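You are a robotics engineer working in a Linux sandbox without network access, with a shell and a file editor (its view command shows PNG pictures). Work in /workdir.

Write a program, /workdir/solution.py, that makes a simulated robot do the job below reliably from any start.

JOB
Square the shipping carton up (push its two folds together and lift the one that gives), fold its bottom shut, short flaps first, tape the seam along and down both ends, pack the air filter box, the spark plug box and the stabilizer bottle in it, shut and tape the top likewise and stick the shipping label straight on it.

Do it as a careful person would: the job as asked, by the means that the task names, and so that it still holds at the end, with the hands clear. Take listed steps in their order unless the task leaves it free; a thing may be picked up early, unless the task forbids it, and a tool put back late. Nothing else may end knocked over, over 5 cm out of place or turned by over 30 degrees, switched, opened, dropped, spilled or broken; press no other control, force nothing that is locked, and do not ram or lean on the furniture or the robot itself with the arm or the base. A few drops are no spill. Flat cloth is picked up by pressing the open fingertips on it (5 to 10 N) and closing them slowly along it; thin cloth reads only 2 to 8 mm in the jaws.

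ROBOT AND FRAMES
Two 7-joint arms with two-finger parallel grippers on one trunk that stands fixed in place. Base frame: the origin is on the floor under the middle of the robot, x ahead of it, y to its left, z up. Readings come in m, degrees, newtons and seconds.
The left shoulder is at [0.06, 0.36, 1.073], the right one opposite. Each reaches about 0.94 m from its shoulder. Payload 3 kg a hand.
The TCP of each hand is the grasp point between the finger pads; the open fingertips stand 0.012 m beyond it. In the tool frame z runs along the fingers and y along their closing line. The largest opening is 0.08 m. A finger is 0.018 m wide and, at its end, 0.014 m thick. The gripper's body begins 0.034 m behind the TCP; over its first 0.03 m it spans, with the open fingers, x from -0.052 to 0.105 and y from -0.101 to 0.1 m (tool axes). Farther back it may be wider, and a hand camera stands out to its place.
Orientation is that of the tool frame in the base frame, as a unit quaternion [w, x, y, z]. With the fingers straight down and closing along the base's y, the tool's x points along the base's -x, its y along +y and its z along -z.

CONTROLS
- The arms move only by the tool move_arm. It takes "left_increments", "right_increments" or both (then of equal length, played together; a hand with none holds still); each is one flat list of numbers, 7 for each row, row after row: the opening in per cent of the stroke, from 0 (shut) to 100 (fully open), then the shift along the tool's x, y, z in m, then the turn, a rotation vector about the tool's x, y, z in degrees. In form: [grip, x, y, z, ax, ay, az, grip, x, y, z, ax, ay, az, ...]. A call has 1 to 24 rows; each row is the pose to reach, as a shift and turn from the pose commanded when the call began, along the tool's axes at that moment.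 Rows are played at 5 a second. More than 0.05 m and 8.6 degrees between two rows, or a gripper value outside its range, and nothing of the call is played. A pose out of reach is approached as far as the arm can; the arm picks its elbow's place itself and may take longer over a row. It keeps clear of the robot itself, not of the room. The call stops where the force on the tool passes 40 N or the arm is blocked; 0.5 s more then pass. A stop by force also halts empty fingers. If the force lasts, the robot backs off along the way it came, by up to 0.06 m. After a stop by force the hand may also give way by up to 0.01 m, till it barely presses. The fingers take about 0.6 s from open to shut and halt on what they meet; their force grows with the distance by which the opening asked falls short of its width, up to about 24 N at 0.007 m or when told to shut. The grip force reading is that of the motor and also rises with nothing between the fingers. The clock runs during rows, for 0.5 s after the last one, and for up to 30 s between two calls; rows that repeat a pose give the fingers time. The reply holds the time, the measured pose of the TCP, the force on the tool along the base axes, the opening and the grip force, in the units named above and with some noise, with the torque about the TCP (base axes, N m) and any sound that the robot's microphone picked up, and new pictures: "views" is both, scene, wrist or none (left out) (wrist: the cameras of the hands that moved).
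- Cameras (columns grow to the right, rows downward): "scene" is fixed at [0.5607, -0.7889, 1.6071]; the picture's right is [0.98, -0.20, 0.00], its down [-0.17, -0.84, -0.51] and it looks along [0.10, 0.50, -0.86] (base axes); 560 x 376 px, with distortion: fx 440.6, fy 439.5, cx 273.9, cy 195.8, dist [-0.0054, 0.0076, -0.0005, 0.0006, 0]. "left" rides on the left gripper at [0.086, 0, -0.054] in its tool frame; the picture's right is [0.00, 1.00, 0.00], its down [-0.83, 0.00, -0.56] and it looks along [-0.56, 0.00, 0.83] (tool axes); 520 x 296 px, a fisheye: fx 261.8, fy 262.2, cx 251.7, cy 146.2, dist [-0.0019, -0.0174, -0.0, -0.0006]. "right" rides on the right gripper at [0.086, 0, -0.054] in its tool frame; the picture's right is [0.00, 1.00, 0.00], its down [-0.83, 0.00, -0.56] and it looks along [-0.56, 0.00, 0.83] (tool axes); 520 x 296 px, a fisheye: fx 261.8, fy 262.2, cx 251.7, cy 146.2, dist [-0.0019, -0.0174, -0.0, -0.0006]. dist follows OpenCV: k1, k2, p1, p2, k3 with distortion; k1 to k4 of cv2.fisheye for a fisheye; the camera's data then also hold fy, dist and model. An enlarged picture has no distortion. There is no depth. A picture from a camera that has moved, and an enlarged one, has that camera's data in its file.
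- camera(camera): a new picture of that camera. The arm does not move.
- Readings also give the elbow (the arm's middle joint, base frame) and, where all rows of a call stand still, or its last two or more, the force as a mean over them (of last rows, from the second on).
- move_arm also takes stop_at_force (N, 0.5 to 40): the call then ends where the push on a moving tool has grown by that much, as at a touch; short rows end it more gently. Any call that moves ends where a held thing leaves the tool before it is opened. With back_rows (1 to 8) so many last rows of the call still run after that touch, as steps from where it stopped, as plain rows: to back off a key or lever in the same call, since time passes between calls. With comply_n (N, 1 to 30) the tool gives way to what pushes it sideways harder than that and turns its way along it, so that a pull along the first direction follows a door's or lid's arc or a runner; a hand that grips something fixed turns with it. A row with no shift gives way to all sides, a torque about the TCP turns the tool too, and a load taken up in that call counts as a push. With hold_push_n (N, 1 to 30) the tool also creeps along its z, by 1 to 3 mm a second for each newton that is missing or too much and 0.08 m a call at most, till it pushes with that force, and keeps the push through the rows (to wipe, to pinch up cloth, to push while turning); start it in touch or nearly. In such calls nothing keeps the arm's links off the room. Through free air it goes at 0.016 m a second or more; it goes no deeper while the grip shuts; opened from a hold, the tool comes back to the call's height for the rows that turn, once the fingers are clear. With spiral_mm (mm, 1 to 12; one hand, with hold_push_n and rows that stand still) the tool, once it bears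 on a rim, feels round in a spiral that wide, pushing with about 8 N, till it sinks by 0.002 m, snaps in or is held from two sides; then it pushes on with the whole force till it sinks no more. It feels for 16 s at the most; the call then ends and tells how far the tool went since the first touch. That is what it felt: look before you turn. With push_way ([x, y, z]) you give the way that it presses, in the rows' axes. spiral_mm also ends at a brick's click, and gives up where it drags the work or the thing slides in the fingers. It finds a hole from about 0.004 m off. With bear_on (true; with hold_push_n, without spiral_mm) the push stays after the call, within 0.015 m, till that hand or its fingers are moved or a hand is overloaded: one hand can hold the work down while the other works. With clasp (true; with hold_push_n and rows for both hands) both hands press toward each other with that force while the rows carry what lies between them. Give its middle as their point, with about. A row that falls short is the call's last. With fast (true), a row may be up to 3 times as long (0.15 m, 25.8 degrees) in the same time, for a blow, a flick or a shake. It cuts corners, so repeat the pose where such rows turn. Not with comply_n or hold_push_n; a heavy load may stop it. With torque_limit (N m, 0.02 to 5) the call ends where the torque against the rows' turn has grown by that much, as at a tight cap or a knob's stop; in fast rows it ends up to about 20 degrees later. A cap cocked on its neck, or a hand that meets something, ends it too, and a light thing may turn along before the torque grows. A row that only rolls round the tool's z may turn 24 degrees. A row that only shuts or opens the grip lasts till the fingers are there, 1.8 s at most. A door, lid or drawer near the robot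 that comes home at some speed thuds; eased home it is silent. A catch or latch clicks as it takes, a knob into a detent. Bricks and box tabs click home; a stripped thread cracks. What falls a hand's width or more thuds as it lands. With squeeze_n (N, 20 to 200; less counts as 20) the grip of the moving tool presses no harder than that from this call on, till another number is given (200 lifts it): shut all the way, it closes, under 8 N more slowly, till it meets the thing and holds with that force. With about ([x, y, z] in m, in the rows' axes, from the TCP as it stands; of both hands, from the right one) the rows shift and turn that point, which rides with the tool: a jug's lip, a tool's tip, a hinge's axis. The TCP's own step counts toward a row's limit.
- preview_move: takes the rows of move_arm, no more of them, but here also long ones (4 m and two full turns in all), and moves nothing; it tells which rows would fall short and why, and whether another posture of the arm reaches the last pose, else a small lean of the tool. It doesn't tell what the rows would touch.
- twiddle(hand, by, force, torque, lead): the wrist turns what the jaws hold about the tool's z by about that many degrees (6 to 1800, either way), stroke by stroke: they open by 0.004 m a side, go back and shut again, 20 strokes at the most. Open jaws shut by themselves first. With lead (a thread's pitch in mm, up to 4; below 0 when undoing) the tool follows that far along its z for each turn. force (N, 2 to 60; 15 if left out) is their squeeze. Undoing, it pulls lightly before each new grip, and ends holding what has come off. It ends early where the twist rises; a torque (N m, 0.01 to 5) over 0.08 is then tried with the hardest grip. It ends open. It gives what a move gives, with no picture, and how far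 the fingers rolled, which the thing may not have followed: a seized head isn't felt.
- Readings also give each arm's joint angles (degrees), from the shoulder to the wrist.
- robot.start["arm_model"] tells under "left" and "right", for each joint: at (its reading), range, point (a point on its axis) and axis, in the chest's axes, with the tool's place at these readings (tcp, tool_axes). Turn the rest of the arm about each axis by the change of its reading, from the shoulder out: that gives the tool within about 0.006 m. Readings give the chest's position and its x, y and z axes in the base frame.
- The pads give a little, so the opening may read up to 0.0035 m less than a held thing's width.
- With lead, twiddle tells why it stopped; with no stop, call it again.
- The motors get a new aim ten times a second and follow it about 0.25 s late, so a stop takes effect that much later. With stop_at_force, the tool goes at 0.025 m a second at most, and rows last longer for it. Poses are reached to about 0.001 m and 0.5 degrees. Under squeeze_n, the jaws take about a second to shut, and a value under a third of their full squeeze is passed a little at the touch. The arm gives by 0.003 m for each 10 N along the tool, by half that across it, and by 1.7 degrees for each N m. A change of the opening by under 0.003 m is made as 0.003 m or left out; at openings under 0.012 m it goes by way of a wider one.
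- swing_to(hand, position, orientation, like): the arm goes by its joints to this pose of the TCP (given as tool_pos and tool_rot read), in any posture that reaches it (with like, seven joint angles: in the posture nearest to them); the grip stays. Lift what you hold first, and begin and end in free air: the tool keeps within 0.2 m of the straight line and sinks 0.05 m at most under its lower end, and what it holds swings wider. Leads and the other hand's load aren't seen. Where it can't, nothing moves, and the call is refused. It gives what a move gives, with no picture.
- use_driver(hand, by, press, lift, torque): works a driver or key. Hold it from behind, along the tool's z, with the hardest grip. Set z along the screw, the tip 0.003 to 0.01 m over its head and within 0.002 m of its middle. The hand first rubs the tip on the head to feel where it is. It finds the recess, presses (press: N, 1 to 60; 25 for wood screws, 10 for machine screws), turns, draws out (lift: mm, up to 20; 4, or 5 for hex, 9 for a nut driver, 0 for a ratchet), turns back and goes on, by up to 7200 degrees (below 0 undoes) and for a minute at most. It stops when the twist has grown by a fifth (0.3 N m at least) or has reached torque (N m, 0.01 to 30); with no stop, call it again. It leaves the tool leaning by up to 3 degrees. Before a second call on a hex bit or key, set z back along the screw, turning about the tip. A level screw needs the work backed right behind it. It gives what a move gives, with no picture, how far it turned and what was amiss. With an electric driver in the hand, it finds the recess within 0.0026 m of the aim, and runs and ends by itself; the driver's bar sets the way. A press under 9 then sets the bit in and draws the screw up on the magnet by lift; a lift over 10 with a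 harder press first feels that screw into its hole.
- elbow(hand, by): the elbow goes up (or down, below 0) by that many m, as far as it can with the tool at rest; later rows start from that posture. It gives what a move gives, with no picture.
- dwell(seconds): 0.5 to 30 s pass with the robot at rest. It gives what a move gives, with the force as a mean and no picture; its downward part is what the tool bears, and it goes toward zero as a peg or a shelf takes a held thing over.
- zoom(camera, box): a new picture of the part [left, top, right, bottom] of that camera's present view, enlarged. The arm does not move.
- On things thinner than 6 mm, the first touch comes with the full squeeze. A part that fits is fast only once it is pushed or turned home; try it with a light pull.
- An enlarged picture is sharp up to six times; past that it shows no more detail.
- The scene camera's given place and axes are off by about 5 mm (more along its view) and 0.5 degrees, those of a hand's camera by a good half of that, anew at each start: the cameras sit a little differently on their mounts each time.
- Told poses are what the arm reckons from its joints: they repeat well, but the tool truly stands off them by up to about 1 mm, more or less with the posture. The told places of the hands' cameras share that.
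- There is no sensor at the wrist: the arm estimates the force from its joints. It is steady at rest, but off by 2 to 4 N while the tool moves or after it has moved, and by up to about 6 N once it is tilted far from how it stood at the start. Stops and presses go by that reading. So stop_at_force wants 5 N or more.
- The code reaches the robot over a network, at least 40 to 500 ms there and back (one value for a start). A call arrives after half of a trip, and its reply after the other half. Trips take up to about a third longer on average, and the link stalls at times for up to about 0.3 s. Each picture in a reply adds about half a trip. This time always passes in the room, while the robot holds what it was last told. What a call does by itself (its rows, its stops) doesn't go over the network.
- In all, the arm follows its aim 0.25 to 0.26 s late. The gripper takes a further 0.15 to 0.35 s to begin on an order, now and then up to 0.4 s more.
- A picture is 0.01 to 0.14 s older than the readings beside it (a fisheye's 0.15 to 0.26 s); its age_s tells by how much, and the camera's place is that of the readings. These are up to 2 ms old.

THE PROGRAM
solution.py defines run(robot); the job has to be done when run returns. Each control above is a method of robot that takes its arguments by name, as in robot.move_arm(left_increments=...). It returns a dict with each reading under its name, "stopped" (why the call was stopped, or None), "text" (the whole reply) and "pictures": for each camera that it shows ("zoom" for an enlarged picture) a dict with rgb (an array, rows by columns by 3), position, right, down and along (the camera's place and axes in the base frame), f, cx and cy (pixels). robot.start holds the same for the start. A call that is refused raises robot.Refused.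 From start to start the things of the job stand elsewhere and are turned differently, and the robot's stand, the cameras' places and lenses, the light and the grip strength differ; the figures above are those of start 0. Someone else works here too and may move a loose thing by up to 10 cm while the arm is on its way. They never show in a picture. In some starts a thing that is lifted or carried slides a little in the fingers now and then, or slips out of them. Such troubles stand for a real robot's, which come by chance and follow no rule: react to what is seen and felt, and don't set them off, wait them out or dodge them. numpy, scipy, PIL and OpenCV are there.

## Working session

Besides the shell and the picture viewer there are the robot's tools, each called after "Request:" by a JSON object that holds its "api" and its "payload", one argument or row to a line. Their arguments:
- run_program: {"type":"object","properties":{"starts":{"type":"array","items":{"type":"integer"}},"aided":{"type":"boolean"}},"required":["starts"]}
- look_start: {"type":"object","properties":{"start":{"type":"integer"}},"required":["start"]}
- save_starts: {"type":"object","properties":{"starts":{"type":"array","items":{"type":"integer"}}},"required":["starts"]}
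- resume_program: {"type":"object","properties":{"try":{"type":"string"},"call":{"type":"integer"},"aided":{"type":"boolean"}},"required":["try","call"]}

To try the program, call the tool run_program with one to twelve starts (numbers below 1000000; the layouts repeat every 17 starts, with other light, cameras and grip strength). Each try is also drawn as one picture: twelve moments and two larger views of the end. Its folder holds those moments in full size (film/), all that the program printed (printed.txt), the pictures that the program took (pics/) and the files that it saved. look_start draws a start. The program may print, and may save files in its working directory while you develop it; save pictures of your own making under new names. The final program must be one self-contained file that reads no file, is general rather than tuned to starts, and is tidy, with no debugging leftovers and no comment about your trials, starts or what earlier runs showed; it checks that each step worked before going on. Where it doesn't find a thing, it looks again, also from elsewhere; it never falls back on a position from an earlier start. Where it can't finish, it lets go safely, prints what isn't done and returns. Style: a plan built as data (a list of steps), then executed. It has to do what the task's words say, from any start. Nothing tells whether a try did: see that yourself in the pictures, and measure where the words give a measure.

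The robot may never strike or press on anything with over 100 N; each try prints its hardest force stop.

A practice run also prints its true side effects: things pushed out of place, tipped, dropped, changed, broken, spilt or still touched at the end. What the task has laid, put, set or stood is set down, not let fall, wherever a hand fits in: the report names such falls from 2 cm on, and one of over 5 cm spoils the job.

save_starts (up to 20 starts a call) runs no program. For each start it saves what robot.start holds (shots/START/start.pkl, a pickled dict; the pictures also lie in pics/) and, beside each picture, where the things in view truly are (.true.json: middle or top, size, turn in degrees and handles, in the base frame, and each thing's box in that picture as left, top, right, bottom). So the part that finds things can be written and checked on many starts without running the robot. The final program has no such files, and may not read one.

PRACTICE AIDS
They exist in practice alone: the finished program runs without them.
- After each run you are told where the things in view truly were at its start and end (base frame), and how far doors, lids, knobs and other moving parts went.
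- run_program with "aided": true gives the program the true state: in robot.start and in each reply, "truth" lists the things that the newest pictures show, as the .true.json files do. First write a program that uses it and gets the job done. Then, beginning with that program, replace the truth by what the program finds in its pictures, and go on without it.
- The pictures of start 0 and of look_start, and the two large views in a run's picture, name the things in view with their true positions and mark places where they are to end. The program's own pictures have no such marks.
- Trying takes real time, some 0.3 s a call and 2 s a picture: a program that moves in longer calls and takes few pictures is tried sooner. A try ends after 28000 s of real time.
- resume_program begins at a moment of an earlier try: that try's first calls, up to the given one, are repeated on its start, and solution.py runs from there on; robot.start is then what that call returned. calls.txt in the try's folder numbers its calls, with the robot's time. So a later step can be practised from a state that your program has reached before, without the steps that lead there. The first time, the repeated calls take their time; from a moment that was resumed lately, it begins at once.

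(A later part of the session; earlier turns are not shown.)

```bash
cd /workdir; cat src/k_job.py
```

```text
# ---------------------------------------------------------------- taking hold of things

# The hand's pose in the frame of the thing, with the opening to come with; the width between the jaws;
# and whether the thing can be packed with this grasp.
Grasp = namedtuple("Grasp", "pose width packs", defaults=[False])
# How to move a good: the hand, its grasp, the good at its new place, and the points that all this takes up.
Relay = namedtuple("Relay", "hand grasp place room")
PACKING_LEAN = 16


def grasps(thing):
    """The ways to take a good from above, the best first."""
    body, top = thing.solids()[0], thing.skin()[:, 2].max()
    flat = [k for k in range(3) if abs(body.R[2, k]) < 0.5]
    if body.round and flat == [0, 1]:
        lines = [(heading(turn), 0.025, top - 0.004, 0) for turn in range(0, 180, 20)]
    else:
        lines = [(body.R[:, k], 2 * body.half[j], top - 0.012 if body.round else top + 0.002, body.half[k] - 0.018)
                 for k, j in (flat, flat[::-1]) if body.half[j] < 0.035 and not (body.round and j == 2)]
    ways = itertools.product((0, 14, -14), (0, 0.9, -0.9), (PACKING_LEAN, 0, -16, 32), (0.024, 0.012), lines, (1, -1))
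    return [Grasp(relative(thing.pose, Pose(at_height(body.c, z - abs(roll) * 0.0003) + share * slack * line,
                                            rot(line, roll) @ aim(-blend(Z, -sign * line, lean), sign * line),
                                            grip_for(width + spare))),
                  width, lean == PACKING_LEAN and not share and not roll)
            for roll, share, lean, spare, (line, width, z, slack), sign in ways if slack > 0 or not (share or roll)]


def elbow_room(thing, grasp):
    """The points that the hand takes up as it comes down to a grasp."""
    points = placed(hand_shape(grasp.pose.grip), compose(thing.pose, grasp.pose))
    return np.vstack([points, points + 0.04 * Z])


# ---------------------------------------------------------------- the job

class Packer:
    """Carries out the steps of the plan."""

    def __init__(self, robot):
        self.rig = Rig(robot)
        self.bench = Bench(self.rig)
        self.places, self.held, self.guesses = {}, {}, ()
        self.flat, self.open_carton, self.fixed = None, None, np.inf
        first_packing = next(i for i, step in enumerate(PLAN) if step.action is Packer.pack)
        self.sweeps = {step: None for step in PLAN[:first_packing + 1] if step.strokes}

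    def work(self, plan):
        for i, step in enumerate(plan):
            if not self.accomplish(step):
                with contextlib.suppress(Trouble):
                    self.recover()
                print("Not done:", "; ".join(step.goal for step in plan[i:]))
                return
        print("Done.")

    def accomplish(self, step):
        """Whether a step could be done, at the first attempt or a later one."""
        for attempt in range(ATTEMPTS):
            try:
                if attempt:
                    self.recover()
                step.action(self, step)
            except Trouble as trouble:
                print(f"Trouble with '{step.goal}': {trouble}")
            else:
                if step.action is not Packer.pack:
                    self.sweeps.pop(step, None)
                self.guesses = ()
                return True
        return False

    def survey(self, _):
        self.bench.survey()
        self.flat = self.bench.carton

    def choose_places(self):
        """Choose where the carton is to stand for each step, unless the feeder and the gun are where they were."""
        fixed = np.vstack([self.bench.things[name].skin() for name in (FEEDER, GUN)])
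        if np.abs(fixed - self.fixed).max() < 0.02:
            return
        steps = [step for step in PLAN if step.strokes]
        carton, self.fixed, self.open_carton = self.flat, fixed, None
        for i, step in enumerate(steps):
            if step.strokes is carrying:
                last = next((j for j in range(i + 1, len(steps)) if steps[j].strokes is carrying), len(steps))
                self.places[step] = Station(self.bench, carton, steps[i:last + 1]).best_place()
            to = self.outcome(step, carton)
            if step in self.sweeps:
                self.sweeps[step] = sweep(step.strokes(carton, to), carton, to)
            if step.action is Packer.pack:
                self.open_carton = to
            carton = to

    def arrange(self, _):
        """Put the goods by, out of the carton's way and within reach, until they are packed."""
        self.choose_places()
        for name in GOODS:
            if not self.later_grasp(self.bench.things[name], HANDS, GOODS, 0.003):
                self.move_good(name)
        for name in self.near(np.vstack(list(self.sweeps.values())), 0.018):
            self.move_good(name)

    def outcome(self, step, carton):
        """How the carton should be after a step."""
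        return carton.posed(self.places[step].c, self.places[step].M) if step in self.places else step.after(carton)

    # ---- loose things

    def has_room(self, hand, thing, grasp, boxes, spare=0.0):
        pose, points = compose(thing.pose, grasp.pose), elbow_room(thing, grasp)
        return (self.rig.arms[hand].stretch(pose.p, pose.R[:, 2]) < STRETCH - 0.005 - spare
                and points[:, 2].min() > TABLE + 0.004 and clearance(points, boxes) > 0.005 + spare)

    def reaches(self, hand, thing, grasp, boxes, spare=0.0):
        pose = compose(thing.pose, grasp.pose)
        return self.rig.best_ease(hand, [shifted(pose, 0.07 * Z), pose], boxes) > 9 + 500 * spare

    def later_grasp(self, thing, hands, absent=(), spare=0.0):
        """A grasp for when the carton stands open: the right hand's to pack a good, or the left's to hand it over."""
        boxes = self.bench.solids(thing.name, *absent) + self.open_carton.bulk()
        return next((grasp for hand in hands[::-1] for grasp in grasps(thing) if (grasp.packs or hand == "left")
                     and all(test(hand, thing, grasp, boxes, spare) for test in (self.has_room, self.reaches))), None)

    def relay(self, name, hands, keep_clear, *absent):
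        """How to move a good to a free place from which one of the hands can take it later, if there is any."""
        thing, front, shoulder = self.bench.things[name], self.bench.front, self.rig.arms["right"].shoulder
        others = self.bench.solids(name, *absent)
        boxes = others + self.bench.carton.bulk()
        ways = [(hand, grasp) for grasp in grasps(thing) for hand in HANDS if self.has_room(hand, thing, grasp, boxes)]
        reached = functools.cache(lambda i: self.reaches(ways[i][0], thing, ways[i][1], boxes))
        places = [thing.moved(x - thing.c[0], y - thing.c[1], turn)
                  for x in np.arange(front + 0.03, 0.89, 0.025) for y in np.arange(-0.5, 0.23, 0.025)
                  for turn in ((0, 45, -45, 90, -90) if name != BOTTLE else (0, 90, -90))]
        places.sort(key=lambda place: np.linalg.norm(place.c - thing.c) + angle_between(place.M, thing.M) / 900
                    + 4 * max(np.linalg.norm((place.c - shoulder)[:2]) - 0.76, 0))
        for place in places if any(map(reached, range(len(ways)))) else ():
            points = np.vstack([rim(solid) for solid in place.solids()])
            if (points[:, 0].min() > front + 0.01 and clearance(points, others) > 0.03
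                    and clearance(keep_clear, place.solids()) > 0.025
                    and (later := self.later_grasp(place, hands, absent, 0.008))):
                for i, (hand, grasp) in enumerate(ways):
                    if self.has_room(hand, place, grasp, boxes) and reached(i) and self.reaches(hand, place, grasp, boxes):
                        return Relay(hand, grasp, place, np.vstack([points, elbow_room(thing, grasp),
                                                                    elbow_room(place, grasp), elbow_room(place, later)]))
        return None

    def move_good(self, name, hands=HANDS, wanted=(), staying=()):
        """Move a good out of the way and off the wanted points; where others hem it in, move those first."""
        keep_clear, staying = np.vstack([*self.sweeps.values(), *wanted]), (name, *staying)
        loose = [good for good in GOODS if good not in staying]
        choices = [(hands, ()), (hands, loose)] if wanted or len(hands) == 1 else [(HANDS[1:], ()), (hands, ()), (hands, loose)]
        relay = next(filter(None, (self.relay(name, hands, keep_clear, *absent) for hands, absent in choices)), None)
        require(relay, f"the {name} cannot be moved")
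        for good in self.near(relay.room, 0.005, *staying):
            self.move_good(good, HANDS, (*wanted, relay.room), staying)
        self.take(relay.hand, name, relay.grasp)
        self.put(relay.hand, shifted(compose(relay.place.pose, relay.grasp.pose), 0.0005 * Z))
        self.bench.seek(name, [self.bench.view(relay.hand)])

    def near(self, points, margin, *without):
        """The goods that lie near some points."""
        things = self.bench.things
        return (name for name in GOODS
                if name in things and name not in without and clearance(points, things[name].solids()) < margin)

    def make_room(self, points, margin):
        for name in self.near(points, margin):
            self.move_good(name, HANDS, [points])

    def take(self, hand, name, grasp, lift=0.06):
        rig, bench = self.rig, self.bench
        planned = compose(bench.things[name].pose, grasp.pose)
        bench.go(hand, shifted(planned, 0.07 * Z), [planned])
        bench.doubted.add(name)
        require(bench.confirm(name, [bench.view(hand)]), f"the {name} is not where it was")
        pose = compose(bench.things[name].pose, grasp.pose)
        rig.move(**{hand: [shifted(pose, 0.06 * Z), shifted(pose, 0.025 * Z)]}, hold=0)
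        require(not rig.move(**{hand: pose}, step=0.005, stop_at_force=9), f"the hand met something at the {name}")
        rig.set_grip(0, hand)
        require(abs(rig.gap(hand) + 0.0015 - grasp.width) < 0.005, f"the {name} is not between the jaws")
        bench.doubted.remove(name)
        thing = bench.things.pop(name)
        self.held[hand] = thing, grasp
        rig.load[hand] = (thing.skin() - pose.p) @ pose.R
        rig.move(**{hand: shifted(rig.told[hand], lift * Z)}, step=0.012)

    def put(self, hand, pose, above=0.03, rise=0.07):
        """Set down what a hand holds, with the hand at a pose and opening to that pose's grip."""
        rig, shut = self.rig, gripping(pose, 0)
        if above:
            self.bench.go(hand, shifted(shut, above * Z), [shut])
            rig.move(**{hand: shifted(shut, 0.018 * Z)}, hold=0)
        rig.move(**{hand: shut}, step=0.005, stop_at_force=6)
        rig.set_grip(pose.grip, hand)
        self.drop_from_mind(hand)
        rig.move(**{hand: shifted(rig.told[hand], rise * Z)}, hold=2)

    def drop_from_mind(self, hand):
        """Note that a hand no longer holds its thing, which is thought to be where it was let go."""
        thing, grasp = self.held.pop(hand)
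        self.rig.load[hand] = np.zeros((0, 3))
        there = compose(self.rig.told[hand], relative(grasp.pose, Pose(0 * X, UPRIGHT)))
        turn = bearing((there.R @ thing.M.T)[:, 0])
        self.bench.things[thing.name] = thing.moved(*(there.p - thing.c)[:2], turn)

    def pack(self, step):
        bench, name = self.bench, step.subject
        if name not in bench.packed:
            self.get_ready(step)
            self.open_carton = bench.carton
            if not (grasp := self.later_grasp(bench.things[name], ["right"])):
                self.move_good(name, ["right"])
                grasp = self.later_grasp(bench.things[name], ["right"])
            require(grasp, f"the {name} cannot be taken up")
            self.take("right", name, grasp)
            pose = lowering(bench.carton, *SLOTS[name], *((PACKING_LEAN, -0.004) if name == BOTTLE else ()))
            self.put("right", gripping(pose, grip_for(grasp.width + 0.014)), 0.18, 0.18)
            bench.packed[name] = bench.things.pop(name)
        bench.view("right")

    # ---- the carton

    def play(self, strokes):
        rig, lift = self.rig, dict.fromkeys(HANDS, 0.0)
        for stroke in strokes:
            paths = {hand: [shifted(pose, lift[hand] * Z) for pose in path] for hand, path in zip(HANDS, stroke) if path}
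            guard = dict(stop_at_force=stroke.limit) if stroke.limit else {}
            require(not rig.move(**paths, step=stroke.step, turn=stroke.turn, hold=stroke.hold, **guard), "the flaps jam")
            for hand in paths if stroke.gauge else ():
                lift[hand] = np.clip(placed(fingers(60), rig.pose(hand))[:, 2].min() - TABLE, -0.002, 0.002)

    def perform(self, strokes):
        """Take the hands to where some strokes begin, and play them."""
        paths = {hand: path_of(hand, strokes) for hand in HANDS if path_of(hand, strokes)}
        for hand, path in paths.items():
            if len(paths) == 1:
                self.bench.go(hand, path[0], path)
            else:
                self.rig.travel(hand, path[0], self.bench.obstacles(), path)
        self.play(strokes[1:])

    def get_ready(self, step):
        """See to it that what a step builds on still holds, and that the carton stands where the step is done."""
        self.choose_places()
        earlier = PLAN[:PLAN.index(step)][::-1]
        if step.needs:
            self.handle(next(other for other in earlier if other.strokes is step.needs))
        if step.strokes is not carrying and (self.bench.carton.skew < 12 or step.strokes is not squaring):
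            placing = next(other for other in earlier if other.strokes is carrying)
            if not placing.done(self.bench.carton, self.outcome(placing, self.bench.carton), 2):
                self.handle(placing)

    def handle(self, step):
        """Carry the carton, or work on it where it stands."""
        bench = self.bench
        if not step.done(bench.carton, self.outcome(step, bench.carton)):
            self.get_ready(step)
            carton, to = bench.carton, self.outcome(step, bench.carton)
            strokes = step.strokes(carton, to)
            self.make_room(sweep(strokes, carton, to), 0.006)
            self.guesses = to, carton
            self.perform(strokes)
            bench.look(to, carton)
            require(step.done(bench.carton, to), f"could not {step.goal}")

    # ---- taping

    def feel(self, pose, way, force, most, give):
        """Move the right hand on from a pose in small steps till it pushes so hard; gives where it first touched."""
        rig, gone = self.rig, 0.0
        rig.move(right=pose, step=0.006, hold=3)
        idle = rig.force("right")
        while (push := (idle - rig.force("right")) @ way) < force:
            require(gone < most, "the tape gun does not meet the carton")
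            gone += 0.003 if push < 1.5 else 0.0015
            rig.move(right=shifted(pose, gone * way), hold=3)
        return gone - push * give

    def run_tape(self, carton, grasp):
        """With the gun in the right hand: up the far wall, along the seam, down the near wall, and cut.

        True if the tape was heard to run on both walls and not to break before the cut.
        """
        rig = self.rig

        def gun(along, height, tilt):
            return compose(rolling(carton, along, height, tilt), grasp)

        self.perform(straddling(carton))
        carton = self.bench.carton = carton.folded(LONG, 90)
        rig.travel("right", gun(-0.14, 0.03, -10), self.bench.obstacles(), path_of("right", taping(carton, carton)))
        self.bench.view("left")
        rig.move(right=gun(-0.14, -0.05, -10))
        rig.listen()
        wall = -0.131 + self.feel(gun(-0.131, -0.05, -10), -carton.a, 5, 0.025, 0)
        rig.move(right=gun(wall, -0.022, -10), step=0.004)
        sounds = [rig.listen()]
        rig.move(right=[gun(wall, 0.004, -10), gun(wall + 0.004, 0.015, -10)], step=0.004, hold=0)
        grasp = shifted(grasp, (self.feel(gun(-0.098, 0.016, -10), -Z, 8, 0.025, 0.00036) - 0.006) * X)
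        rig.move(right=compose(pressing(carton, 0, -10, 11), grasp), step=0.005)
        over, straddle = holding_down(carton, -0.02), rig.told["left"]
        rig.move(left=[shifted(straddle, 0.03 * Z), gripping(shifted(straddle, 0.04 * Z + 0.07 * carton.n), 100),
                       shifted(over, 0.04 * Z + 0.06 * carton.n), over])
        rig.move(left=holding_down(carton, 0.014), step=0.005)
        rig.move(right=[compose(pressing(carton, *at), grasp) for at in ((0.06, -10, 11), (0.1, -15, 10), (0.107, -15, 8))]
                 + [gun(0.118, 0.01, -25), gun(0.129, 0.006, -45), gun(0.131, -0.014, -60)], step=0.006, turn=3)
        wall = 0.133 - self.feel(gun(0.133, -0.028, -60), carton.a, 4.5, 0.02, 0)
        sounds.append(rig.listen())
        rig.move(right=gun(wall, -0.056, -60), step=0.004)
        sounds.append(rig.listen())
        for tilt in (-48, -42, -38, -34):
            rig.move(right=gun(wall, -0.056, tilt), step=0.004, turn=3, hold=2)
            if "snap" in rig.listen():
                break
        rig.move(right=[gun(0.15, -0.04, -45), gun(0.15, 0.05, -45)])
        rig.move(left=[over, shifted(over, 0.06 * Z + 0.06 * carton.n)])
        return all("rip" in sound and "snap" not in sound for sound in sounds)

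    def slide_gun(self, to):
        """Pull or push the gun over the table by the end of its handle."""
        grasp = Grasp(Pose(GUN_GRASP.p - 0.085 * X, aim(-blend(Z, -X, 20), -X), 70), 0.022)
        self.take("right", GUN, grasp, 0)
        pose = compose(to.pose, grasp.pose)
        self.rig.move(right=gripping(pose, 0), step=0.01, turn=3)
        self.put("right", pose, 0)

    def tape(self, step):
        bench, arm = self.bench, self.rig.arms["right"]
        self.get_ready(step)
        grasp = Grasp(gripping(GUN_GRASP, 70), 0.022)
        home = near = bench.things[GUN]
        while arm.stretch(compose(near.pose, grasp.pose).p, -Z) > STRETCH - 0.01:
            near = near.moved(*0.01 * unit((arm.shoulder - near.c)[:2]), 0)
        if near is not home:
            self.slide_gun(near)
        self.take("right", GUN, grasp)
        self.guesses = bench.carton.folded(range(4), 90), bench.carton
        unbroken = self.run_tape(bench.carton, GUN_GRASP)
        self.put("right", shifted(compose(near.pose, grasp.pose), 0.001 * Z), 0.04)
        if near is not home:
            self.slide_gun(home)
        bench.look(*self.guesses)
        require(unbroken and bench.carton.flaps[2:].min() > 70, "the tape does not run from wall to wall")
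        bench.carton = step.after(bench.carton)

    # ---- the label

    def label(self, _):
        rig, bench = self.rig, self.bench
        bench.seek(FEEDER)
        feeder, carton = bench.things[FEEDER], bench.carton
        ahead = feeder.M[:, 0]
        pinch = Pose(feeder.c - 0.049 * ahead + 0.009 * Z, aim(blend(ahead, -Z, 32), -feeder.M[:, 1]), 40)
        bench.go("left", shifted(pinch, -0.05 * ahead), [pinch])
        bench.view("left")
        rig.move(left=pinch, step=0.008)
        rig.set_grip(0, "left")
        rig.move(left=[shifted(rig.told["left"], up * Z - back * ahead) for up, back in ((0.05, 0.025), (0.1, 0.1))], step=0.007)
        rig.load["left"] = np.array([[x, 0, 0.11] for x in (-0.04, 0.04)])
        bench.view("left")
        path = laying(carton)
        bench.go("left", path[0], path)
        rig.move(left=path, step=0.005, turn=3, hold=4)
        bench.view("right")
        rig.load["left"] = np.zeros((0, 3))
        loose = gripping(shifted(path[-1], 0.003 * blend(Z, carton.a, 46)), 10)
        rig.move(left=loose, hold=5)
        rig.move(left=shifted(loose, -0.04 * blend(carton.a, -Z, 20)), step=0.005)
        bench.look(carton)
        press = [Pose(label_place(carton) + along * carton.a + (0.0123 + up) * Z, level(carton.yaw) @ DOWN, 25)
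                 for along in (0, 0.038, -0.038) for up in (0.012, -0.003, -0.003, 0.012)]
        bench.go("right", shifted(press[0], 0.01 * Z), press)
        rig.move(right=press, step=0.005)
        bench.look(carton)

    def withdraw(self, _):
        for hand in HANDS:
            self.bench.park(hand)

    def recover(self):
        """Get the hands clear after trouble, and look at the table again."""
        rig, bench = self.rig, self.bench
        for hand in HANDS:
            rig.settle(hand)
            pose = rig.told[hand]
            if hand in self.held and rig.gap(hand) < self.held[hand][1].width - 0.008:
                self.drop_from_mind(hand)
            if hand not in self.held and pose.p[2] < TABLE + 0.29:
                pose = gripping(pose, max(pose.grip, grip_for(rig.gap(hand) + 0.02)))
                rig.move(**{hand: pose}, hold=4)
                rig.move(**{hand: [backed(pose, 0.04), shifted(backed(pose, 0.04), 0.04 * Z)]}, step=0.01)
        for hand, (thing, grasp) in list(self.held.items()):
            rig.move(**{hand: shifted(rig.told[hand], 0.08 * Z)}, step=0.01)
            self.put(hand, shifted(compose(thing.pose, grasp.pose), 0.001 * Z))
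        if bench.carton:
            bench.look(bench.carton, *self.guesses)


# ---------------------------------------------------------------- the plan

# For the steps with the carton: their strokes, the carton after them, the test that they are done,
# and the strokes of an earlier step whose work has to hold.
Step = namedtuple("Step", "goal action strokes after done needs subject", defaults=[None] * 5)
LYING, ACROSS, ALONG, TOPPLED = frame(-Y, Z), level(-90), level(0), frame(-Z, -Y)


def is_at(carton, to, slack=1):
    return np.linalg.norm(carton.c - to.c) < 0.012 * slack and angle_between(carton.M, to.M) < 4 * slack


def carry(goal, stance, needs=None):
    return Step(goal, Packer.handle, carrying, lambda carton: carton.posed(carton.c, stance), is_at, needs)


def fold(goal, strokes, which, angle, least, most, needs=None):
    return Step(goal, Packer.handle, strokes, lambda carton: carton.folded(which, angle),
                lambda carton, _: all(least <= carton.flaps[k] <= most for k in which), needs)


def closing(end):
    return [fold(f"fold the short {end} flaps in", creasing_short, SHORT, 88, 83, 110),
            carry(f"turn the carton to fold the long {end} flaps", ALONG),
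            fold(f"fold the long {end} flaps over them", creasing_long, LONG, 45, 30, 100),
            Step(f"tape the {end} seam", Packer.tape, taping,
                 lambda carton: carton.folded(range(4), 90).reversed() if end == "bottom" else carton.folded(range(4), 90))]


PLAN = [
    Step("look the table over", Packer.survey),
    Step("clear a place to work", Packer.arrange),
    carry("lay the flat carton straight", LYING),
    Step("square the carton up", Packer.handle, squaring, squared,
         lambda carton, _: abs(carton.skew - 90) < 5 or carton.u[2] > 0.9),
    carry("stand it bottom up", ACROSS, squaring),
    *closing("bottom"),
    carry("tip it on one end", TOPPLED),
    carry("stand it on its bottom", ACROSS),
    fold("spread the short top flaps", spreading_short, SHORT, -43, -90, -25),
    carry("turn the carton for packing", ALONG),
    fold("spread the long top flaps", spreading_long, LONG, -47, -90, -36),
    *(Step(f"pack the {name}", Packer.pack, packing, lambda carton: carton, subject=name) for name in GOODS),
    fold("raise the long top flaps", raising_long, LONG, -15, -28, 8),
    carry("turn the carton to fold the short top flaps", ACROSS),
    *closing("top"),
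    Step("stick the label on", Packer.label, labelling, lambda carton: carton),
    Step("take the hands away", Packer.withdraw)]
ATTEMPTS = 5


def run(robot):
    Packer(robot).work(PLAN)
```

```bash
cd /workdir; cat mk.py build.py dev/shim.py; cat dev/rv.py dev/evl.py dev/sub.py; ls runs | tail -5; ls runs/073_start14
```

```text
# mk.py [from RUN STEP] [to STEP] [extra.py ...] : dev build
import sys,glob,pickle,base64,zlib,subprocess
a=sys.argv[1:]; o=''
if a[:1]==['from']:
    d=glob.glob(f'/workdir/runs/{a[1]}*')[0]; raw=open(f'{d}/state{int(a[2]):02d}.pkl','rb').read()
    o+=f"STATE={base64.b64encode(zlib.compress(raw))!r}\n"; print('try',d.split('/')[-1],'call',pickle.loads(raw)['n']); a=a[3:]
if a[:1]==['to']: o+=f'STOP_AT={a[1]}\n'; a=a[2:]
open('/tmp/_st.py','w').write(o); subprocess.run(['python3','build.py','dev/shim.py','/tmp/_st.py',*a])
import sys,glob
# build.py [dev files...] : concatenates src/*.py (and dev snippets) into solution.py
txt=''.join(open(f).read() for f in sorted(glob.glob('/workdir/src/[a-z]_*.py')))
for f in sys.argv[1:]: txt+='\n\n'+open(f).read()
open('/workdir/solution.py','w').write(txt); compile(txt,'solution.py','exec'); print(txt.count('\n'),'lines')
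import pickle as _pk, base64 as _b64, time as _time
np.set_printoptions(precision=4, suppress=True, linewidth=200)
TRUTH={}; FRESH={}; S=dict(n=0,rig=None,pic=None)
def log(*a):
    with open('log.txt','a') as f: print(f"[{S['n']} {S['rig'].reading['clock']:.0f}s]" if S['rig'] else '',*a,file=f)
def record(tag,**kw):
    with open('rec.pkl','ab') as f: f.write(_pk.dumps(dict(tag=tag,n=S['n'],**kw)))
def mm(v): return np.round(np.asarray(v,float)*1000,1)
def cst(k): return dict(c=k.c,M=k.M,flaps=k.flaps,far_flaps=k.far_flaps,skew=k.skew) if k else None
def tst(d): return {n:(t.c,t.M) for n,t in d.items()}
def _take(r):
    t=r.get('truth')
    if t:
        if isinstance(t,dict): t=t.get('things',[])
        FRESH.clear(); FRESH.update({x['name'].replace('shipping carton ',''):x for x in t}); TRUTH.update(FRESH)
def wrap_method(cls,name):
    old=getattr(cls,name)
    def deco(f): setattr(cls,name,lambda self,*a,**k: f(old,self,*a,**k))
    return deco
@wrap_method(Rig,'call')
def _(old,self,control,**a):
    S['rig']=self; r=old(self,control,**a); S['n']+=1; _take(r)
    for l in r['text'].splitlines():
        if l.startswith('heard'): log('   **',l)
    if r.get('stopped'): log('   STOP',r['stopped'],[self.force(h).round() for h in HANDS])
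    if control=='swing_to': log('   swing',a['hand'],np.round(a['like']),'->',self.joints(a['hand']).round())
    if control=='camera': S['pic']=r['pictures'][a['camera']]
    with open('trace.txt','a') as f:
        print(S['n'],f"{self.reading['clock']:.1f}",control[:4],*(f"| {h[0]} {self.pose(h).p.round(4)} F{self.force(h).round().astype(int)} g{self.gap(h)*1000:.1f}" for h in HANDS),file=f)
    return r
def show(g,tag=''):
    log(tag,*(f" | {h[0]} e{np.round((g.pose(h).p-g.told[h].p)*1000)} {g.miss(h)[1]:.1f} F{g.force(h).round(0)} g{g.gap(h)*1000:.1f} q{g.joints(h).round().astype(int)}" for h in HANDS))
@wrap_method(Bench,'view')
def _(old,self,hand,*a,**k):
    v=old(self,hand,*a,**k); g=self.rig
    record('pic',hand=hand,pic={k:(np.asarray(x) if k=='rgb' else x) for k,x in S['pic'].items()},told={h:(*g.pose(h)[:2],g.told[h].grip) for h in HANDS},gap=g.gap(hand),truth=[dict(t) for t in FRESH.values()],
           mount=self.mounts[hand].copy(),carton=cst(self.carton),things=tst(self.things))
    return v
def carton_error(k):
    W=np.array([s.c for s in k.solids()[:4]]); T=[np.array(FRESH[n]['centre']) for n in ('shipping carton','back wall','left wall','right wall') if n in FRESH]
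    o=f"c{k.c.round(4)} a{k.a.round(2)} yaw{k.yaw:.1f} u{k.u.round(1)} skew{k.skew:.0f} fl{k.flaps.round()}"
    if T:
        E=np.array([W[np.linalg.norm(W-t,axis=1).argmin()]-t for t in T]); o+=f" ERR{mm(E.mean(0))} max{mm(np.linalg.norm(E,axis=1).max())}"
        if 'shipping carton' in FRESH: o+=f" tyaw{FRESH['shipping carton']['yaw']} tilt{FRESH['shipping carton']['tilt']}"
    return o+' '+' '.join(f"{''.join(w[0] for w in n.split())}={t['now']:.0f}" for n,t in sorted(FRESH.items()) if 'now' in t)
def thing_error(t):
    n={GUN:'red tape gun',FEEDER:'shipping label'}.get(t.name,t.name); x=FRESH.get(n)
    return f"{t.name} c{t.c.round(4)} yaw{bearing(t.M[:,0]):.0f}"+(f" ERR{mm(t.c-x['centre'])} tyaw{x['yaw']} tilt{x['tilt']}" if x and 'centre' in x else '')
_fc=fitted_carton
def fitted_carton(views,carton,*a,**k):
    r=_fc(views,carton,*a,**k); S.setdefault('sh',[]).append(round(float(r[0]),2)); return r
@wrap_method(Bench,'look')
def _(old,self,*g,**k):
    record('look',guesses=[cst(x) for x in g]); S['sh']=[]
    try: return old(self,*g,**k)
    finally: log('   look',S['sh'][:1],max(S['sh'],default=0),len(S['sh']),carton_error(self.carton))
@wrap_method(Bench,'seek')
def _(old,self,name,*a,**k):
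    n=S['n']; old(self,name,*a,**k)
    if S['n']>n or name in self.doubted: log('   sought',thing_error(self.things[name]))
@wrap_method(Bench,'survey')
def _(old,self):
    old(self); FRESH.update(TRUTH); log('   flat',carton_error(self.carton),'front',round(self.front,3)); [log('     ',thing_error(t)) for t in self.things.values()]; log('   mounts',self.mounts)
@wrap_method(Bench,'confirm')
def _(old,self,name,views,*a,**k):
    before=self.things[name].c; r=old(self,name,views,*a,**k); t=self.things[name]
    log('   confirm',r,f"{t.likeness([v.behind(self.obstacles(name)) for v in views]):.2f} moved{mm(t.c-before)}",thing_error(t)); return r
@wrap_method(Packer,'take')
def _(old,self,hand,name,*a,**k):
    log('   take',hand,name); old(self,hand,name,*a,**k); log('   taken gap',mm(self.rig.gap(hand)))
@wrap_method(Packer,'recover')
def _(old,self,*a): log('   recover'); old(self,*a)
_Trouble_init=Trouble.__init__
def _ti(self,*a): _Trouble_init(self,*a); log('   TROUBLE',*a)
Trouble.__init__=_ti
@wrap_method(Packer,'accomplish')
def _(old,self,step):
    i=PLAN.index(step); b=self.bench; S['rig']=self.rig
    log(f'== {i} {step.goal}  cpu{_time.process_time():.0f}')
    st=dict(n=S['n'],i=i,mounts=b.mounts,carton=cst(b.carton),front=b.front,things=tst(b.things),packed=tst(b.packed),told={h:tuple(p) for h,p in self.rig.told.items()},
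        places={PLAN.index(s):cst(k) for s,k in self.places.items()},sweeps={PLAN.index(s):None if p is None else np.float32(p) for s,p in self.sweeps.items()},flat=cst(self.flat),fixed=self.fixed,open=cst(self.open_carton),
        extra={k:v for k,v in vars(self).items() if k.startswith('homes')})
    _pk.dump(st,open(f'state{i:02d}.pkl','wb'))
    if i>=STOP_AT: raise SystemExit
    return old(self,step)
STATE=None; STOP_AT=99
def restored(robot):
    P=Packer(robot); S['rig']=P.rig; _take(robot.start)
    if not STATE: return P,0
    import zlib; st=_pk.loads(zlib.decompress(_b64.b64decode(STATE))); b=P.bench; S['n']=st['n']; K=lambda d: Carton(**d) if d else None
    for h in HANDS: b.mounts[h][:]=st['mounts'][h]; P.rig.told[h]=Pose(*st['told'][h])
    b.carton,b.front,P.open_carton=K(st['carton']),st['front'],K(st['open'])
    b.things={n:Thing(n,*v) for n,v in st['things'].items()}; b.packed={n:Thing(n,*v) for n,v in st['packed'].items()}
    P.places={PLAN[i]:K(d) for i,d in st['places'].items()}; P.sweeps={PLAN[i]:None if p is None else np.float64(p) for i,p in st['sweeps'].items()}
    P.flat=K(st.get('flat',st['carton'])); P.fixed=st.get('fixed',np.vstack([b.things[n].skin() for n in (FEEDER,GUN)]))
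    return P,st['i']
def run(robot):
    P,i=restored(robot)
    try: P.work(PLAN[i:])
    except SystemExit: pass

@wrap_method(Packer,'feel')
def _(old,self,*a):
    r=old(self,*a); log('   feel',mm(r),self.rig.force('right').round()); return r
exec(open('/workdir/dev/per.py').read())
def rviews(run):
    out=[]
    for r in recs(run):
        if r['tag']=='pic':
            p,R,g=r['told'][r['hand']]; o=Pose(*r['told'][OTHER[r['hand']]]); G.told[OTHER[r['hand']]]=o
            v=View(r['pic'],Pose(p,R,grip_for(r['gap'])),r['mount'],G.other_hand(r['hand'])); v.hand=r['hand']; v.n=r['n']; v.T=tr(r['truth']); v.r=r
            v.K=Carton(**r['carton']) if r['carton'] else None; v.things={k:Thing(k,*x) for k,x in r['things'].items()}; out.append(v)
    return out
def rv(run,*ns):
    V={v.n:v for v in rviews(run)}; return [V[n] for n in ns]
if __name__=='__main__' and len(sys.argv)>1 and sys.argv[0].endswith('rv.py'):
    R=[r for r in recs(sys.argv[1]) if r['tag']=='pic']
    if len(sys.argv)==2: print([(r['n'],r['hand'][0]) for r in R])
    else:
        k=float(sys.argv[2]); ims=[cv2.resize(np.asarray(r['pic']['rgb'],np.uint8),None,fx=k,fy=k,interpolation=cv2.INTER_CUBIC) for r in R if str(r['n']) in sys.argv[3:]]
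        sheet(ims,min(len(ims),max(1,int(1600/(520*k)))))
exec(open('/workdir/dev/rv.py').read())
def looks(run):
    R=recs(run); V={v.n:v for v in rviews(run)}; out=[]
    for i,r in enumerate(R):
        if r['tag']=='look' and i+2<len(R) and R[i+1]['tag']==R[i+2]['tag']=='pic':
            vs=[V[R[i+1]['n']],V[R[i+2]['n']]]; sol=[s for t in vs[0].things.values() for s in t.solids()]
            out.append(([v.behind(sol) for v in vs],[Carton(**g) for g in r['guesses']],{**vs[0].T,**vs[1].T}))
    return out
def err(k,T):
    W=np.array([s.c for s in k.solids()[:4]]); P=[np.array(T[n]['centre']) for n in ('shipping carton','back wall','left wall','right wall') if n in T]
    E=np.array([W[np.linalg.norm(W-t,axis=1).argmin()]-t for t in P]); return (E.mean(0)*1000).round(1), round(1000*np.linalg.norm(E,axis=1).max(),1)
def sub(p,*pairs):
    p='/workdir/'+p; s=open(p).read()
    for a,b in zip(pairs[::2],pairs[1::2]):
        assert a in s,(p,a); s=s.replace(a,b)
    open(p,'w').write(s)
def cut(p,a,b,new):
    p='/workdir/'+p; s=open(p).read(); i=s.index(a); j=s.index(b,i) if b else len(s); open(p,'w').write(s[:i]+new+s[j:])
069_start8
070_start14
071_start14
072_start14
073_start14
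calls.txt
film
film.png
log.txt
pics
printed.txt
rec.pkl
solution.py
state08.pkl
state09.pkl
state10.pkl
state11.pkl
state12.pkl
state13.pkl
state14.pkl
state15.pkl
state16.pkl
state17.pkl
state18.pkl
state19.pkl
state20.pkl
state21.pkl
state22.pkl
state23.pkl
trace.txt
```

```bash
cd /workdir; cut -c1-220 runs/073_start14/log.txt | grep -v "heard: rip" | tail -90
```

```text
[350 851s]    look [0.72] 0.72 1 c[ 0.6691 -0.1897  0.7922] a[ 1.   -0.09  0.  ] yaw-4.9 u[0. 0. 1.] skew92 fl[ 88.  83. -20. -20.] ERR[-1.2  0.   0.2] max1.8 tyaw-5.0 tilt90 bbf=90 btf=-19 bw=91 fbf=90 ftf=-19 lbf=90 lt
[350 851s] == 21 fold the long top flaps over them  cpu29
[362 884s]    look [0.59] 0.59 1 c[ 0.6691 -0.1911  0.7922] a[ 1.   -0.09  0.  ] yaw-5.2 u[0. 0. 1.] skew91 fl[89. 91. 48. 44.] ERR[-0.6 -1.3  0.2] max2.4 tyaw-5.0 tilt90 bbf=90 btf=45 bw=91 fbf=90 ftf=44 lbf=90 ltf=87 l
[362 884s] == 22 tape the top seam  cpu31
[362 884s]    take right tape gun
[364 888s]    confirm True 1.77 moved[0.  0.8 0. ] tape gun c[ 0.7984 -0.5084  0.769 ] yaw3 ERR[ 1.4 -1.4  0. ] tyaw2.0 tilt0
[368 896s]    taken gap 22.1
[381 922s]    feel 15.0 [ 8. -1. -1.]
[389 935s]    feel 8.0 [ 1. -0.  9.]
[399 966s]    feel 9.0 [-5. -1.  2.]
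[401 971s]    ** heard: snap, rip
[402 974s]    ** heard: snap
[412 993s]    look [0.49] 0.54 5 c[ 0.6667 -0.1929  0.7922] a[ 1.   -0.08  0.  ] yaw-4.8 u[0. 0. 1.] skew92 fl[93. 40. 52. 75.] ERR[-2.8 -2.4  0.2] max4.4 tyaw-4.0 tilt90 bbf=90 btf=90 bw=91 fbf=90 ftf=90 lbf=90 ltf=90 l
[412 993s]    TROUBLE the tape does not run from wall to wall
[412 993s]    recover
[416 1000s]    look [0.57] 0.57 1 c[ 0.667  -0.192   0.7922] a[ 1.   -0.08  0.  ] yaw-4.8 u[0. 0. 1.] skew92 fl[93. 40. 75. 75.] ERR[-2.5 -1.5  0.2] max3.6 tyaw-4.0 tilt90 bbf=90 btf=90 bw=91 fbf=90 ftf=90 lbf=90 ltf=90 
[416 1000s]    take right tape gun
[418 1005s]    confirm True 1.75 moved[0.  0.9 0. ] tape gun c[ 0.7984 -0.5083  0.769 ] yaw2 ERR[ 1.4 -1.3  0. ] tyaw2.0 tilt0
[422 1012s]    taken gap 22.1
[436 1040s]    feel 16.5 [ 8. -1. -1.]
[444 1054s]    feel 9.8 [ 1. -0. 10.]
[454 1085s]    feel 9.0 [-3.  0.  0.]
[458 1094s]    ** heard: snap
[469 1116s]    look [0.5] 0.57 5 c[ 0.6669 -0.1921  0.7922] a[ 1.   -0.09  0.  ] yaw-4.9 u[0. 0. 1.] skew93 fl[-31.  40.  75.  75.] ERR[-2.6 -1.1  0.2] max4.4 tyaw-4.0 tilt90 bbf=90 btf=90 bw=91 fbf=90 ftf=90 lbf=90 ltf=
[469 1116s]    TROUBLE the tape does not run from wall to wall
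[469 1116s]    recover
[473 1122s]    look [0.57] 0.57 1 c[ 0.6665 -0.1921  0.7922] a[ 1.   -0.09  0.  ] yaw-4.9 u[0. 0. 1.] skew93 fl[-31.  40.  75.  75.] ERR[-3.  -1.1  0.2] max4.8 tyaw-4.0 tilt90 bbf=90 btf=90 bw=91 fbf=90 ftf=90 lbf=90 ltf
[473 1122s]    take right tape gun
[475 1127s]    confirm True 1.76 moved[-0.3  0.6  0. ] tape gun c[ 0.7981 -0.5086  0.769 ] yaw2 ERR[ 1.1 -1.6  0. ] tyaw2.0 tilt0
[479 1134s]    taken gap 22.1
[490 1157s]    feel 12.0 [ 6.  0. -0.]
[498 1171s]    feel 10.3 [ 2. -0.  8.]
[508 1202s]    feel 9.0 [-4.  0. -0.]
[511 1209s]    ** heard: snap
[522 1232s]    look [0.5] 0.56 5 c[ 0.666  -0.192   0.7922] a[ 1.   -0.09  0.  ] yaw-5.0 u[0. 0. 1.] skew93 fl[-31.  40.  75.  75.] ERR[-2.7 -1.2  0.2] max4.3 tyaw-4.0 tilt90 bbf=90 btf=90 bw=91 fbf=90 ftf=90 lbf=90 ltf=
[522 1232s]    TROUBLE the tape does not run from wall to wall
[522 1232s]    recover
[526 1238s]    look [0.57] 0.57 1 c[ 0.666  -0.192   0.7922] a[ 1.   -0.09  0.  ] yaw-5.2 u[0. 0. 1.] skew93 fl[-31.  40.  75.  77.] ERR[-2.7 -1.2  0.2] max4.3 tyaw-4.0 tilt90 bbf=90 btf=90 bw=91 fbf=90 ftf=90 lbf=90 ltf
[526 1238s]    take right tape gun
[528 1243s]    confirm True 1.75 moved[ 1.5 -0.2  0. ] tape gun c[ 0.7999 -0.5094  0.769 ] yaw2 ERR[ 1.9 -1.4  0. ] tyaw2.0 tilt0
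[532 1250s]    taken gap 22.1
[543 1273s]    feel 10.5 [6. 0. 0.]
[551 1287s]    feel 10.1 [1. 0. 9.]
[562 1319s]    feel 10.5 [-4. -0.  2.]
[565 1326s]    ** heard: snap
[576 1349s]    look [0.49] 0.57 5 c[ 0.6661 -0.1925  0.7922] a[ 1.   -0.09  0.  ] yaw-5.0 u[0. 0. 1.] skew93 fl[-31.  40.  75.  77.] ERR[-2.9 -1.5  0.2] max4.9 tyaw-4.0 tilt90 bbf=90 btf=90 bw=91 fbf=90 ftf=90 lbf=90 ltf
[576 1349s]    TROUBLE the tape does not run from wall to wall
[576 1349s]    recover
[580 1356s]    look [0.56] 0.56 1 c[ 0.6662 -0.1923  0.7922] a[ 1.   -0.09  0.  ] yaw-5.0 u[0. 0. 1.] skew93 fl[-31.  40.  75.  77.] ERR[-2.8 -1.3  0.2] max4.7 tyaw-4.0 tilt90 bbf=90 btf=90 bw=91 fbf=90 ftf=90 lbf=90 ltf
[580 1356s]    take right tape gun
[583 1361s]    confirm True 1.76 moved[ 1.1 -0.1  0. ] tape gun c[ 0.7995 -0.5093  0.769 ] yaw2 ERR[ 1.5 -1.3  0. ] tyaw2.0 tilt0
[587 1368s]    taken gap 22.1
[599 1394s]    feel 13.5 [ 8. -0. -0.]
[607 1407s]    feel 10.0 [ 3.  1. 10.]
[618 1439s]    feel 10.5 [-3.  0.  1.]
[620 1444s]    ** heard: snap, rip
[621 1447s]    ** heard: snap
[631 1467s]    look [0.51] 0.58 5 c[ 0.666  -0.192   0.7922] a[ 1.   -0.09  0.  ] yaw-5.0 u[0. 0. 1.] skew93 fl[-31.  40.  75.  77.] ERR[-2.7 -1.   0.2] max4.3 tyaw-4.0 tilt90 bbf=90 btf=90 bw=91 fbf=90 ftf=90 lbf=90 ltf
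[631 1467s] == 23 stick the label on  cpu59
[633 1473s]    confirm True 1.59 moved[ 0.5 -0.1  0. ] label feeder c[0.8634 0.0331 0.815 ] yaw-18 ERR[-1.6  0.1  0. ] tyaw-108.0 tilt0
[633 1473s]    sought label feeder c[0.8634 0.0331 0.815 ] yaw-18 ERR[-1.6  0.1  0. ] tyaw-108.0 tilt0
[650 1515s]    confirm False 0.42 moved[0. 0. 0.] label feeder c[0.8634 0.0331 0.815 ] yaw-18 ERR[228.4 175.1 -30. ] tyaw-85.0 tilt0
[652 1520s]    confirm False 0.41 moved[0. 0. 0.] label feeder c[0.8634 0.0331 0.815 ] yaw-18 ERR[228.4 175.1 -30. ] tyaw-85.0 tilt0
[654 1522s]    confirm False 0.41 moved[0. 0. 0.] label feeder c[0.8634 0.0331 0.815 ] yaw-18 ERR[228.4 175.1 -30. ] tyaw-85.0 tilt0
[656 1525s]    confirm False 0.42 moved[0. 0. 0.] label feeder c[0.8634 0.0331 0.815 ] yaw-18 ERR[228.4 175.1 -30. ] tyaw-85.0 tilt0
[656 1525s]    sought label feeder c[ 1.0089 -0.4296  0.815 ] yaw6 ERR[ 373.9 -287.6  -30. ] tyaw-85.0 tilt0
[656 1525s]    look [0.26] 0.6 3 c[ 0.637  -0.1801  0.7922] a[0.99 0.1  0.  ] yaw5.7 u[0. 0. 1.] skew92 fl[90. 90. 90. 90.] ERR[-2.2 -2.8  0.2] max4.8 tyaw6.0 tilt90 bbf=90 btf=90 bw=91 fbf=90 ftf=90 lbf=90 ltf=90 lw=89 
[663 1546s]    confirm False 0.11 moved[0. 0. 0.] label feeder c[ 1.0089 -0.4296  0.815 ] yaw6 ERR[ 373.9 -287.6  -30. ] tyaw-85.0 tilt0
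[663 1546s]    TROUBLE the right arm finds no way to [ 0.86 -0.42  1.01]
[663 1546s]    look [0.25] 0.6 3 c[ 0.6375 -0.1797  0.7922] a[1.  0.1 0. ] yaw5.7 u[0. 0. 1.] skew92 fl[90. 90. 90. 90.] ERR[-2.  -2.4  0.2] max4.2 tyaw6.0 tilt90 bbf=90 btf=90 bw=91 fbf=90 ftf=90 lbf=90 ltf=90 lw=89 rbf
[663 1546s]    recover
[667 1551s]    confirm False 0.15 moved[0. 0. 0.] label feeder c[ 1.0089 -0.4296  0.815 ] yaw6 ERR[ 373.9 -287.6  -30. ] tyaw-85.0 tilt0
[667 1551s]    TROUBLE the right arm finds no way to [ 0.86 -0.42  1.01]
[667 1551s]    look [0.61] 0.61 1 c[ 0.6368 -0.18    0.7922] a[1.  0.1 0. ] yaw5.7 u[0. 0. 1.] skew93 fl[90. 90. 90. 90.] ERR[-2.7 -2.7  0.2] max5.6 tyaw6.0 tilt90 bbf=90 btf=90 bw=91 fbf=90 ftf=90 lbf=90 ltf=90 lw=89 rb
[667 1551s]    recover
[671 1556s]    confirm False 0.15 moved[0. 0. 0.] label feeder c[ 1.0089 -0.4296  0.815 ] yaw6 ERR[ 373.9 -287.6  -30. ] tyaw-85.0 tilt0
[671 1556s]    TROUBLE the right arm finds no way to [ 0.86 -0.42  1.01]
[671 1556s]    look [0.61] 0.61 1 c[ 0.6367 -0.1798  0.7922] a[1.  0.1 0. ] yaw5.6 u[0. 0. 1.] skew93 fl[90. 90. 90. 90.] ERR[-2.8 -2.6  0.2] max5.5 tyaw6.0 tilt90 bbf=90 btf=90 bw=91 fbf=90 ftf=90 lbf=90 ltf=90 lw=89 rb
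[671 1556s]    recover
[675 1560s]    confirm False 0.16 moved[0. 0. 0.] label feeder c[ 1.0089 -0.4296  0.815 ] yaw6 ERR[ 373.9 -287.6  -30. ] tyaw-85.0 tilt0
[675 1560s]    TROUBLE the right arm finds no way to [ 0.86 -0.42  1.01]
[675 1560s]    look [0.61] 0.61 1 c[ 0.6366 -0.1798  0.7922] a[1.  0.1 0. ] yaw5.6 u[0. 0. 1.] skew93 fl[90. 90. 90. 90.] ERR[-2.9 -2.6  0.2] max5.7 tyaw6.0 tilt90 bbf=90 btf=90 bw=91 fbf=90 ftf=90 lbf=90 ltf=90 lw=89 rb
[675 1560s]    recover
[679 1564s]    confirm False 0.15 moved[0. 0. 0.] label feeder c[ 1.0089 -0.4296  0.815 ] yaw6 ERR[ 373.9 -287.6  -30. ] tyaw-85.0 tilt0
[679 1564s]    TROUBLE the right arm finds no way to [ 0.86 -0.42  1.01]
[679 1564s]    look [0.62] 0.62 1 c[ 0.6366 -0.1799  0.7922] a[1.  0.1 0. ] yaw5.7 u[0. 0. 1.] skew93 fl[90. 90. 90. 90.] ERR[-2.9 -2.7  0.2] max5.3 tyaw6.0 tilt90 bbf=90 btf=90 bw=91 fbf=90 ftf=90 lbf=90 ltf=90 lw=89 rb
[679 1564s]    recover
[683 1569s]    confirm False 0.14 moved[0. 0. 0.] label feeder c[ 1.0089 -0.4296  0.815 ] yaw6 ERR[ 373.9 -287.6  -30. ] tyaw-85.0 tilt0
[683 1569s]    TROUBLE the right arm finds no way to [ 0.86 -0.42  1.01]
[683 1569s]    look [0.61] 0.61 1 c[ 0.6368 -0.1797  0.7922] a[1.  0.1 0. ] yaw5.7 u[0. 0. 1.] skew93 fl[90. 90. 90. 90.] ERR[-2.7 -2.5  0.2] max5.1 tyaw6.0 tilt90 bbf=90 btf=90 bw=91 fbf=90 ftf=90 lbf=90 ltf=90 lw=89 rb
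```

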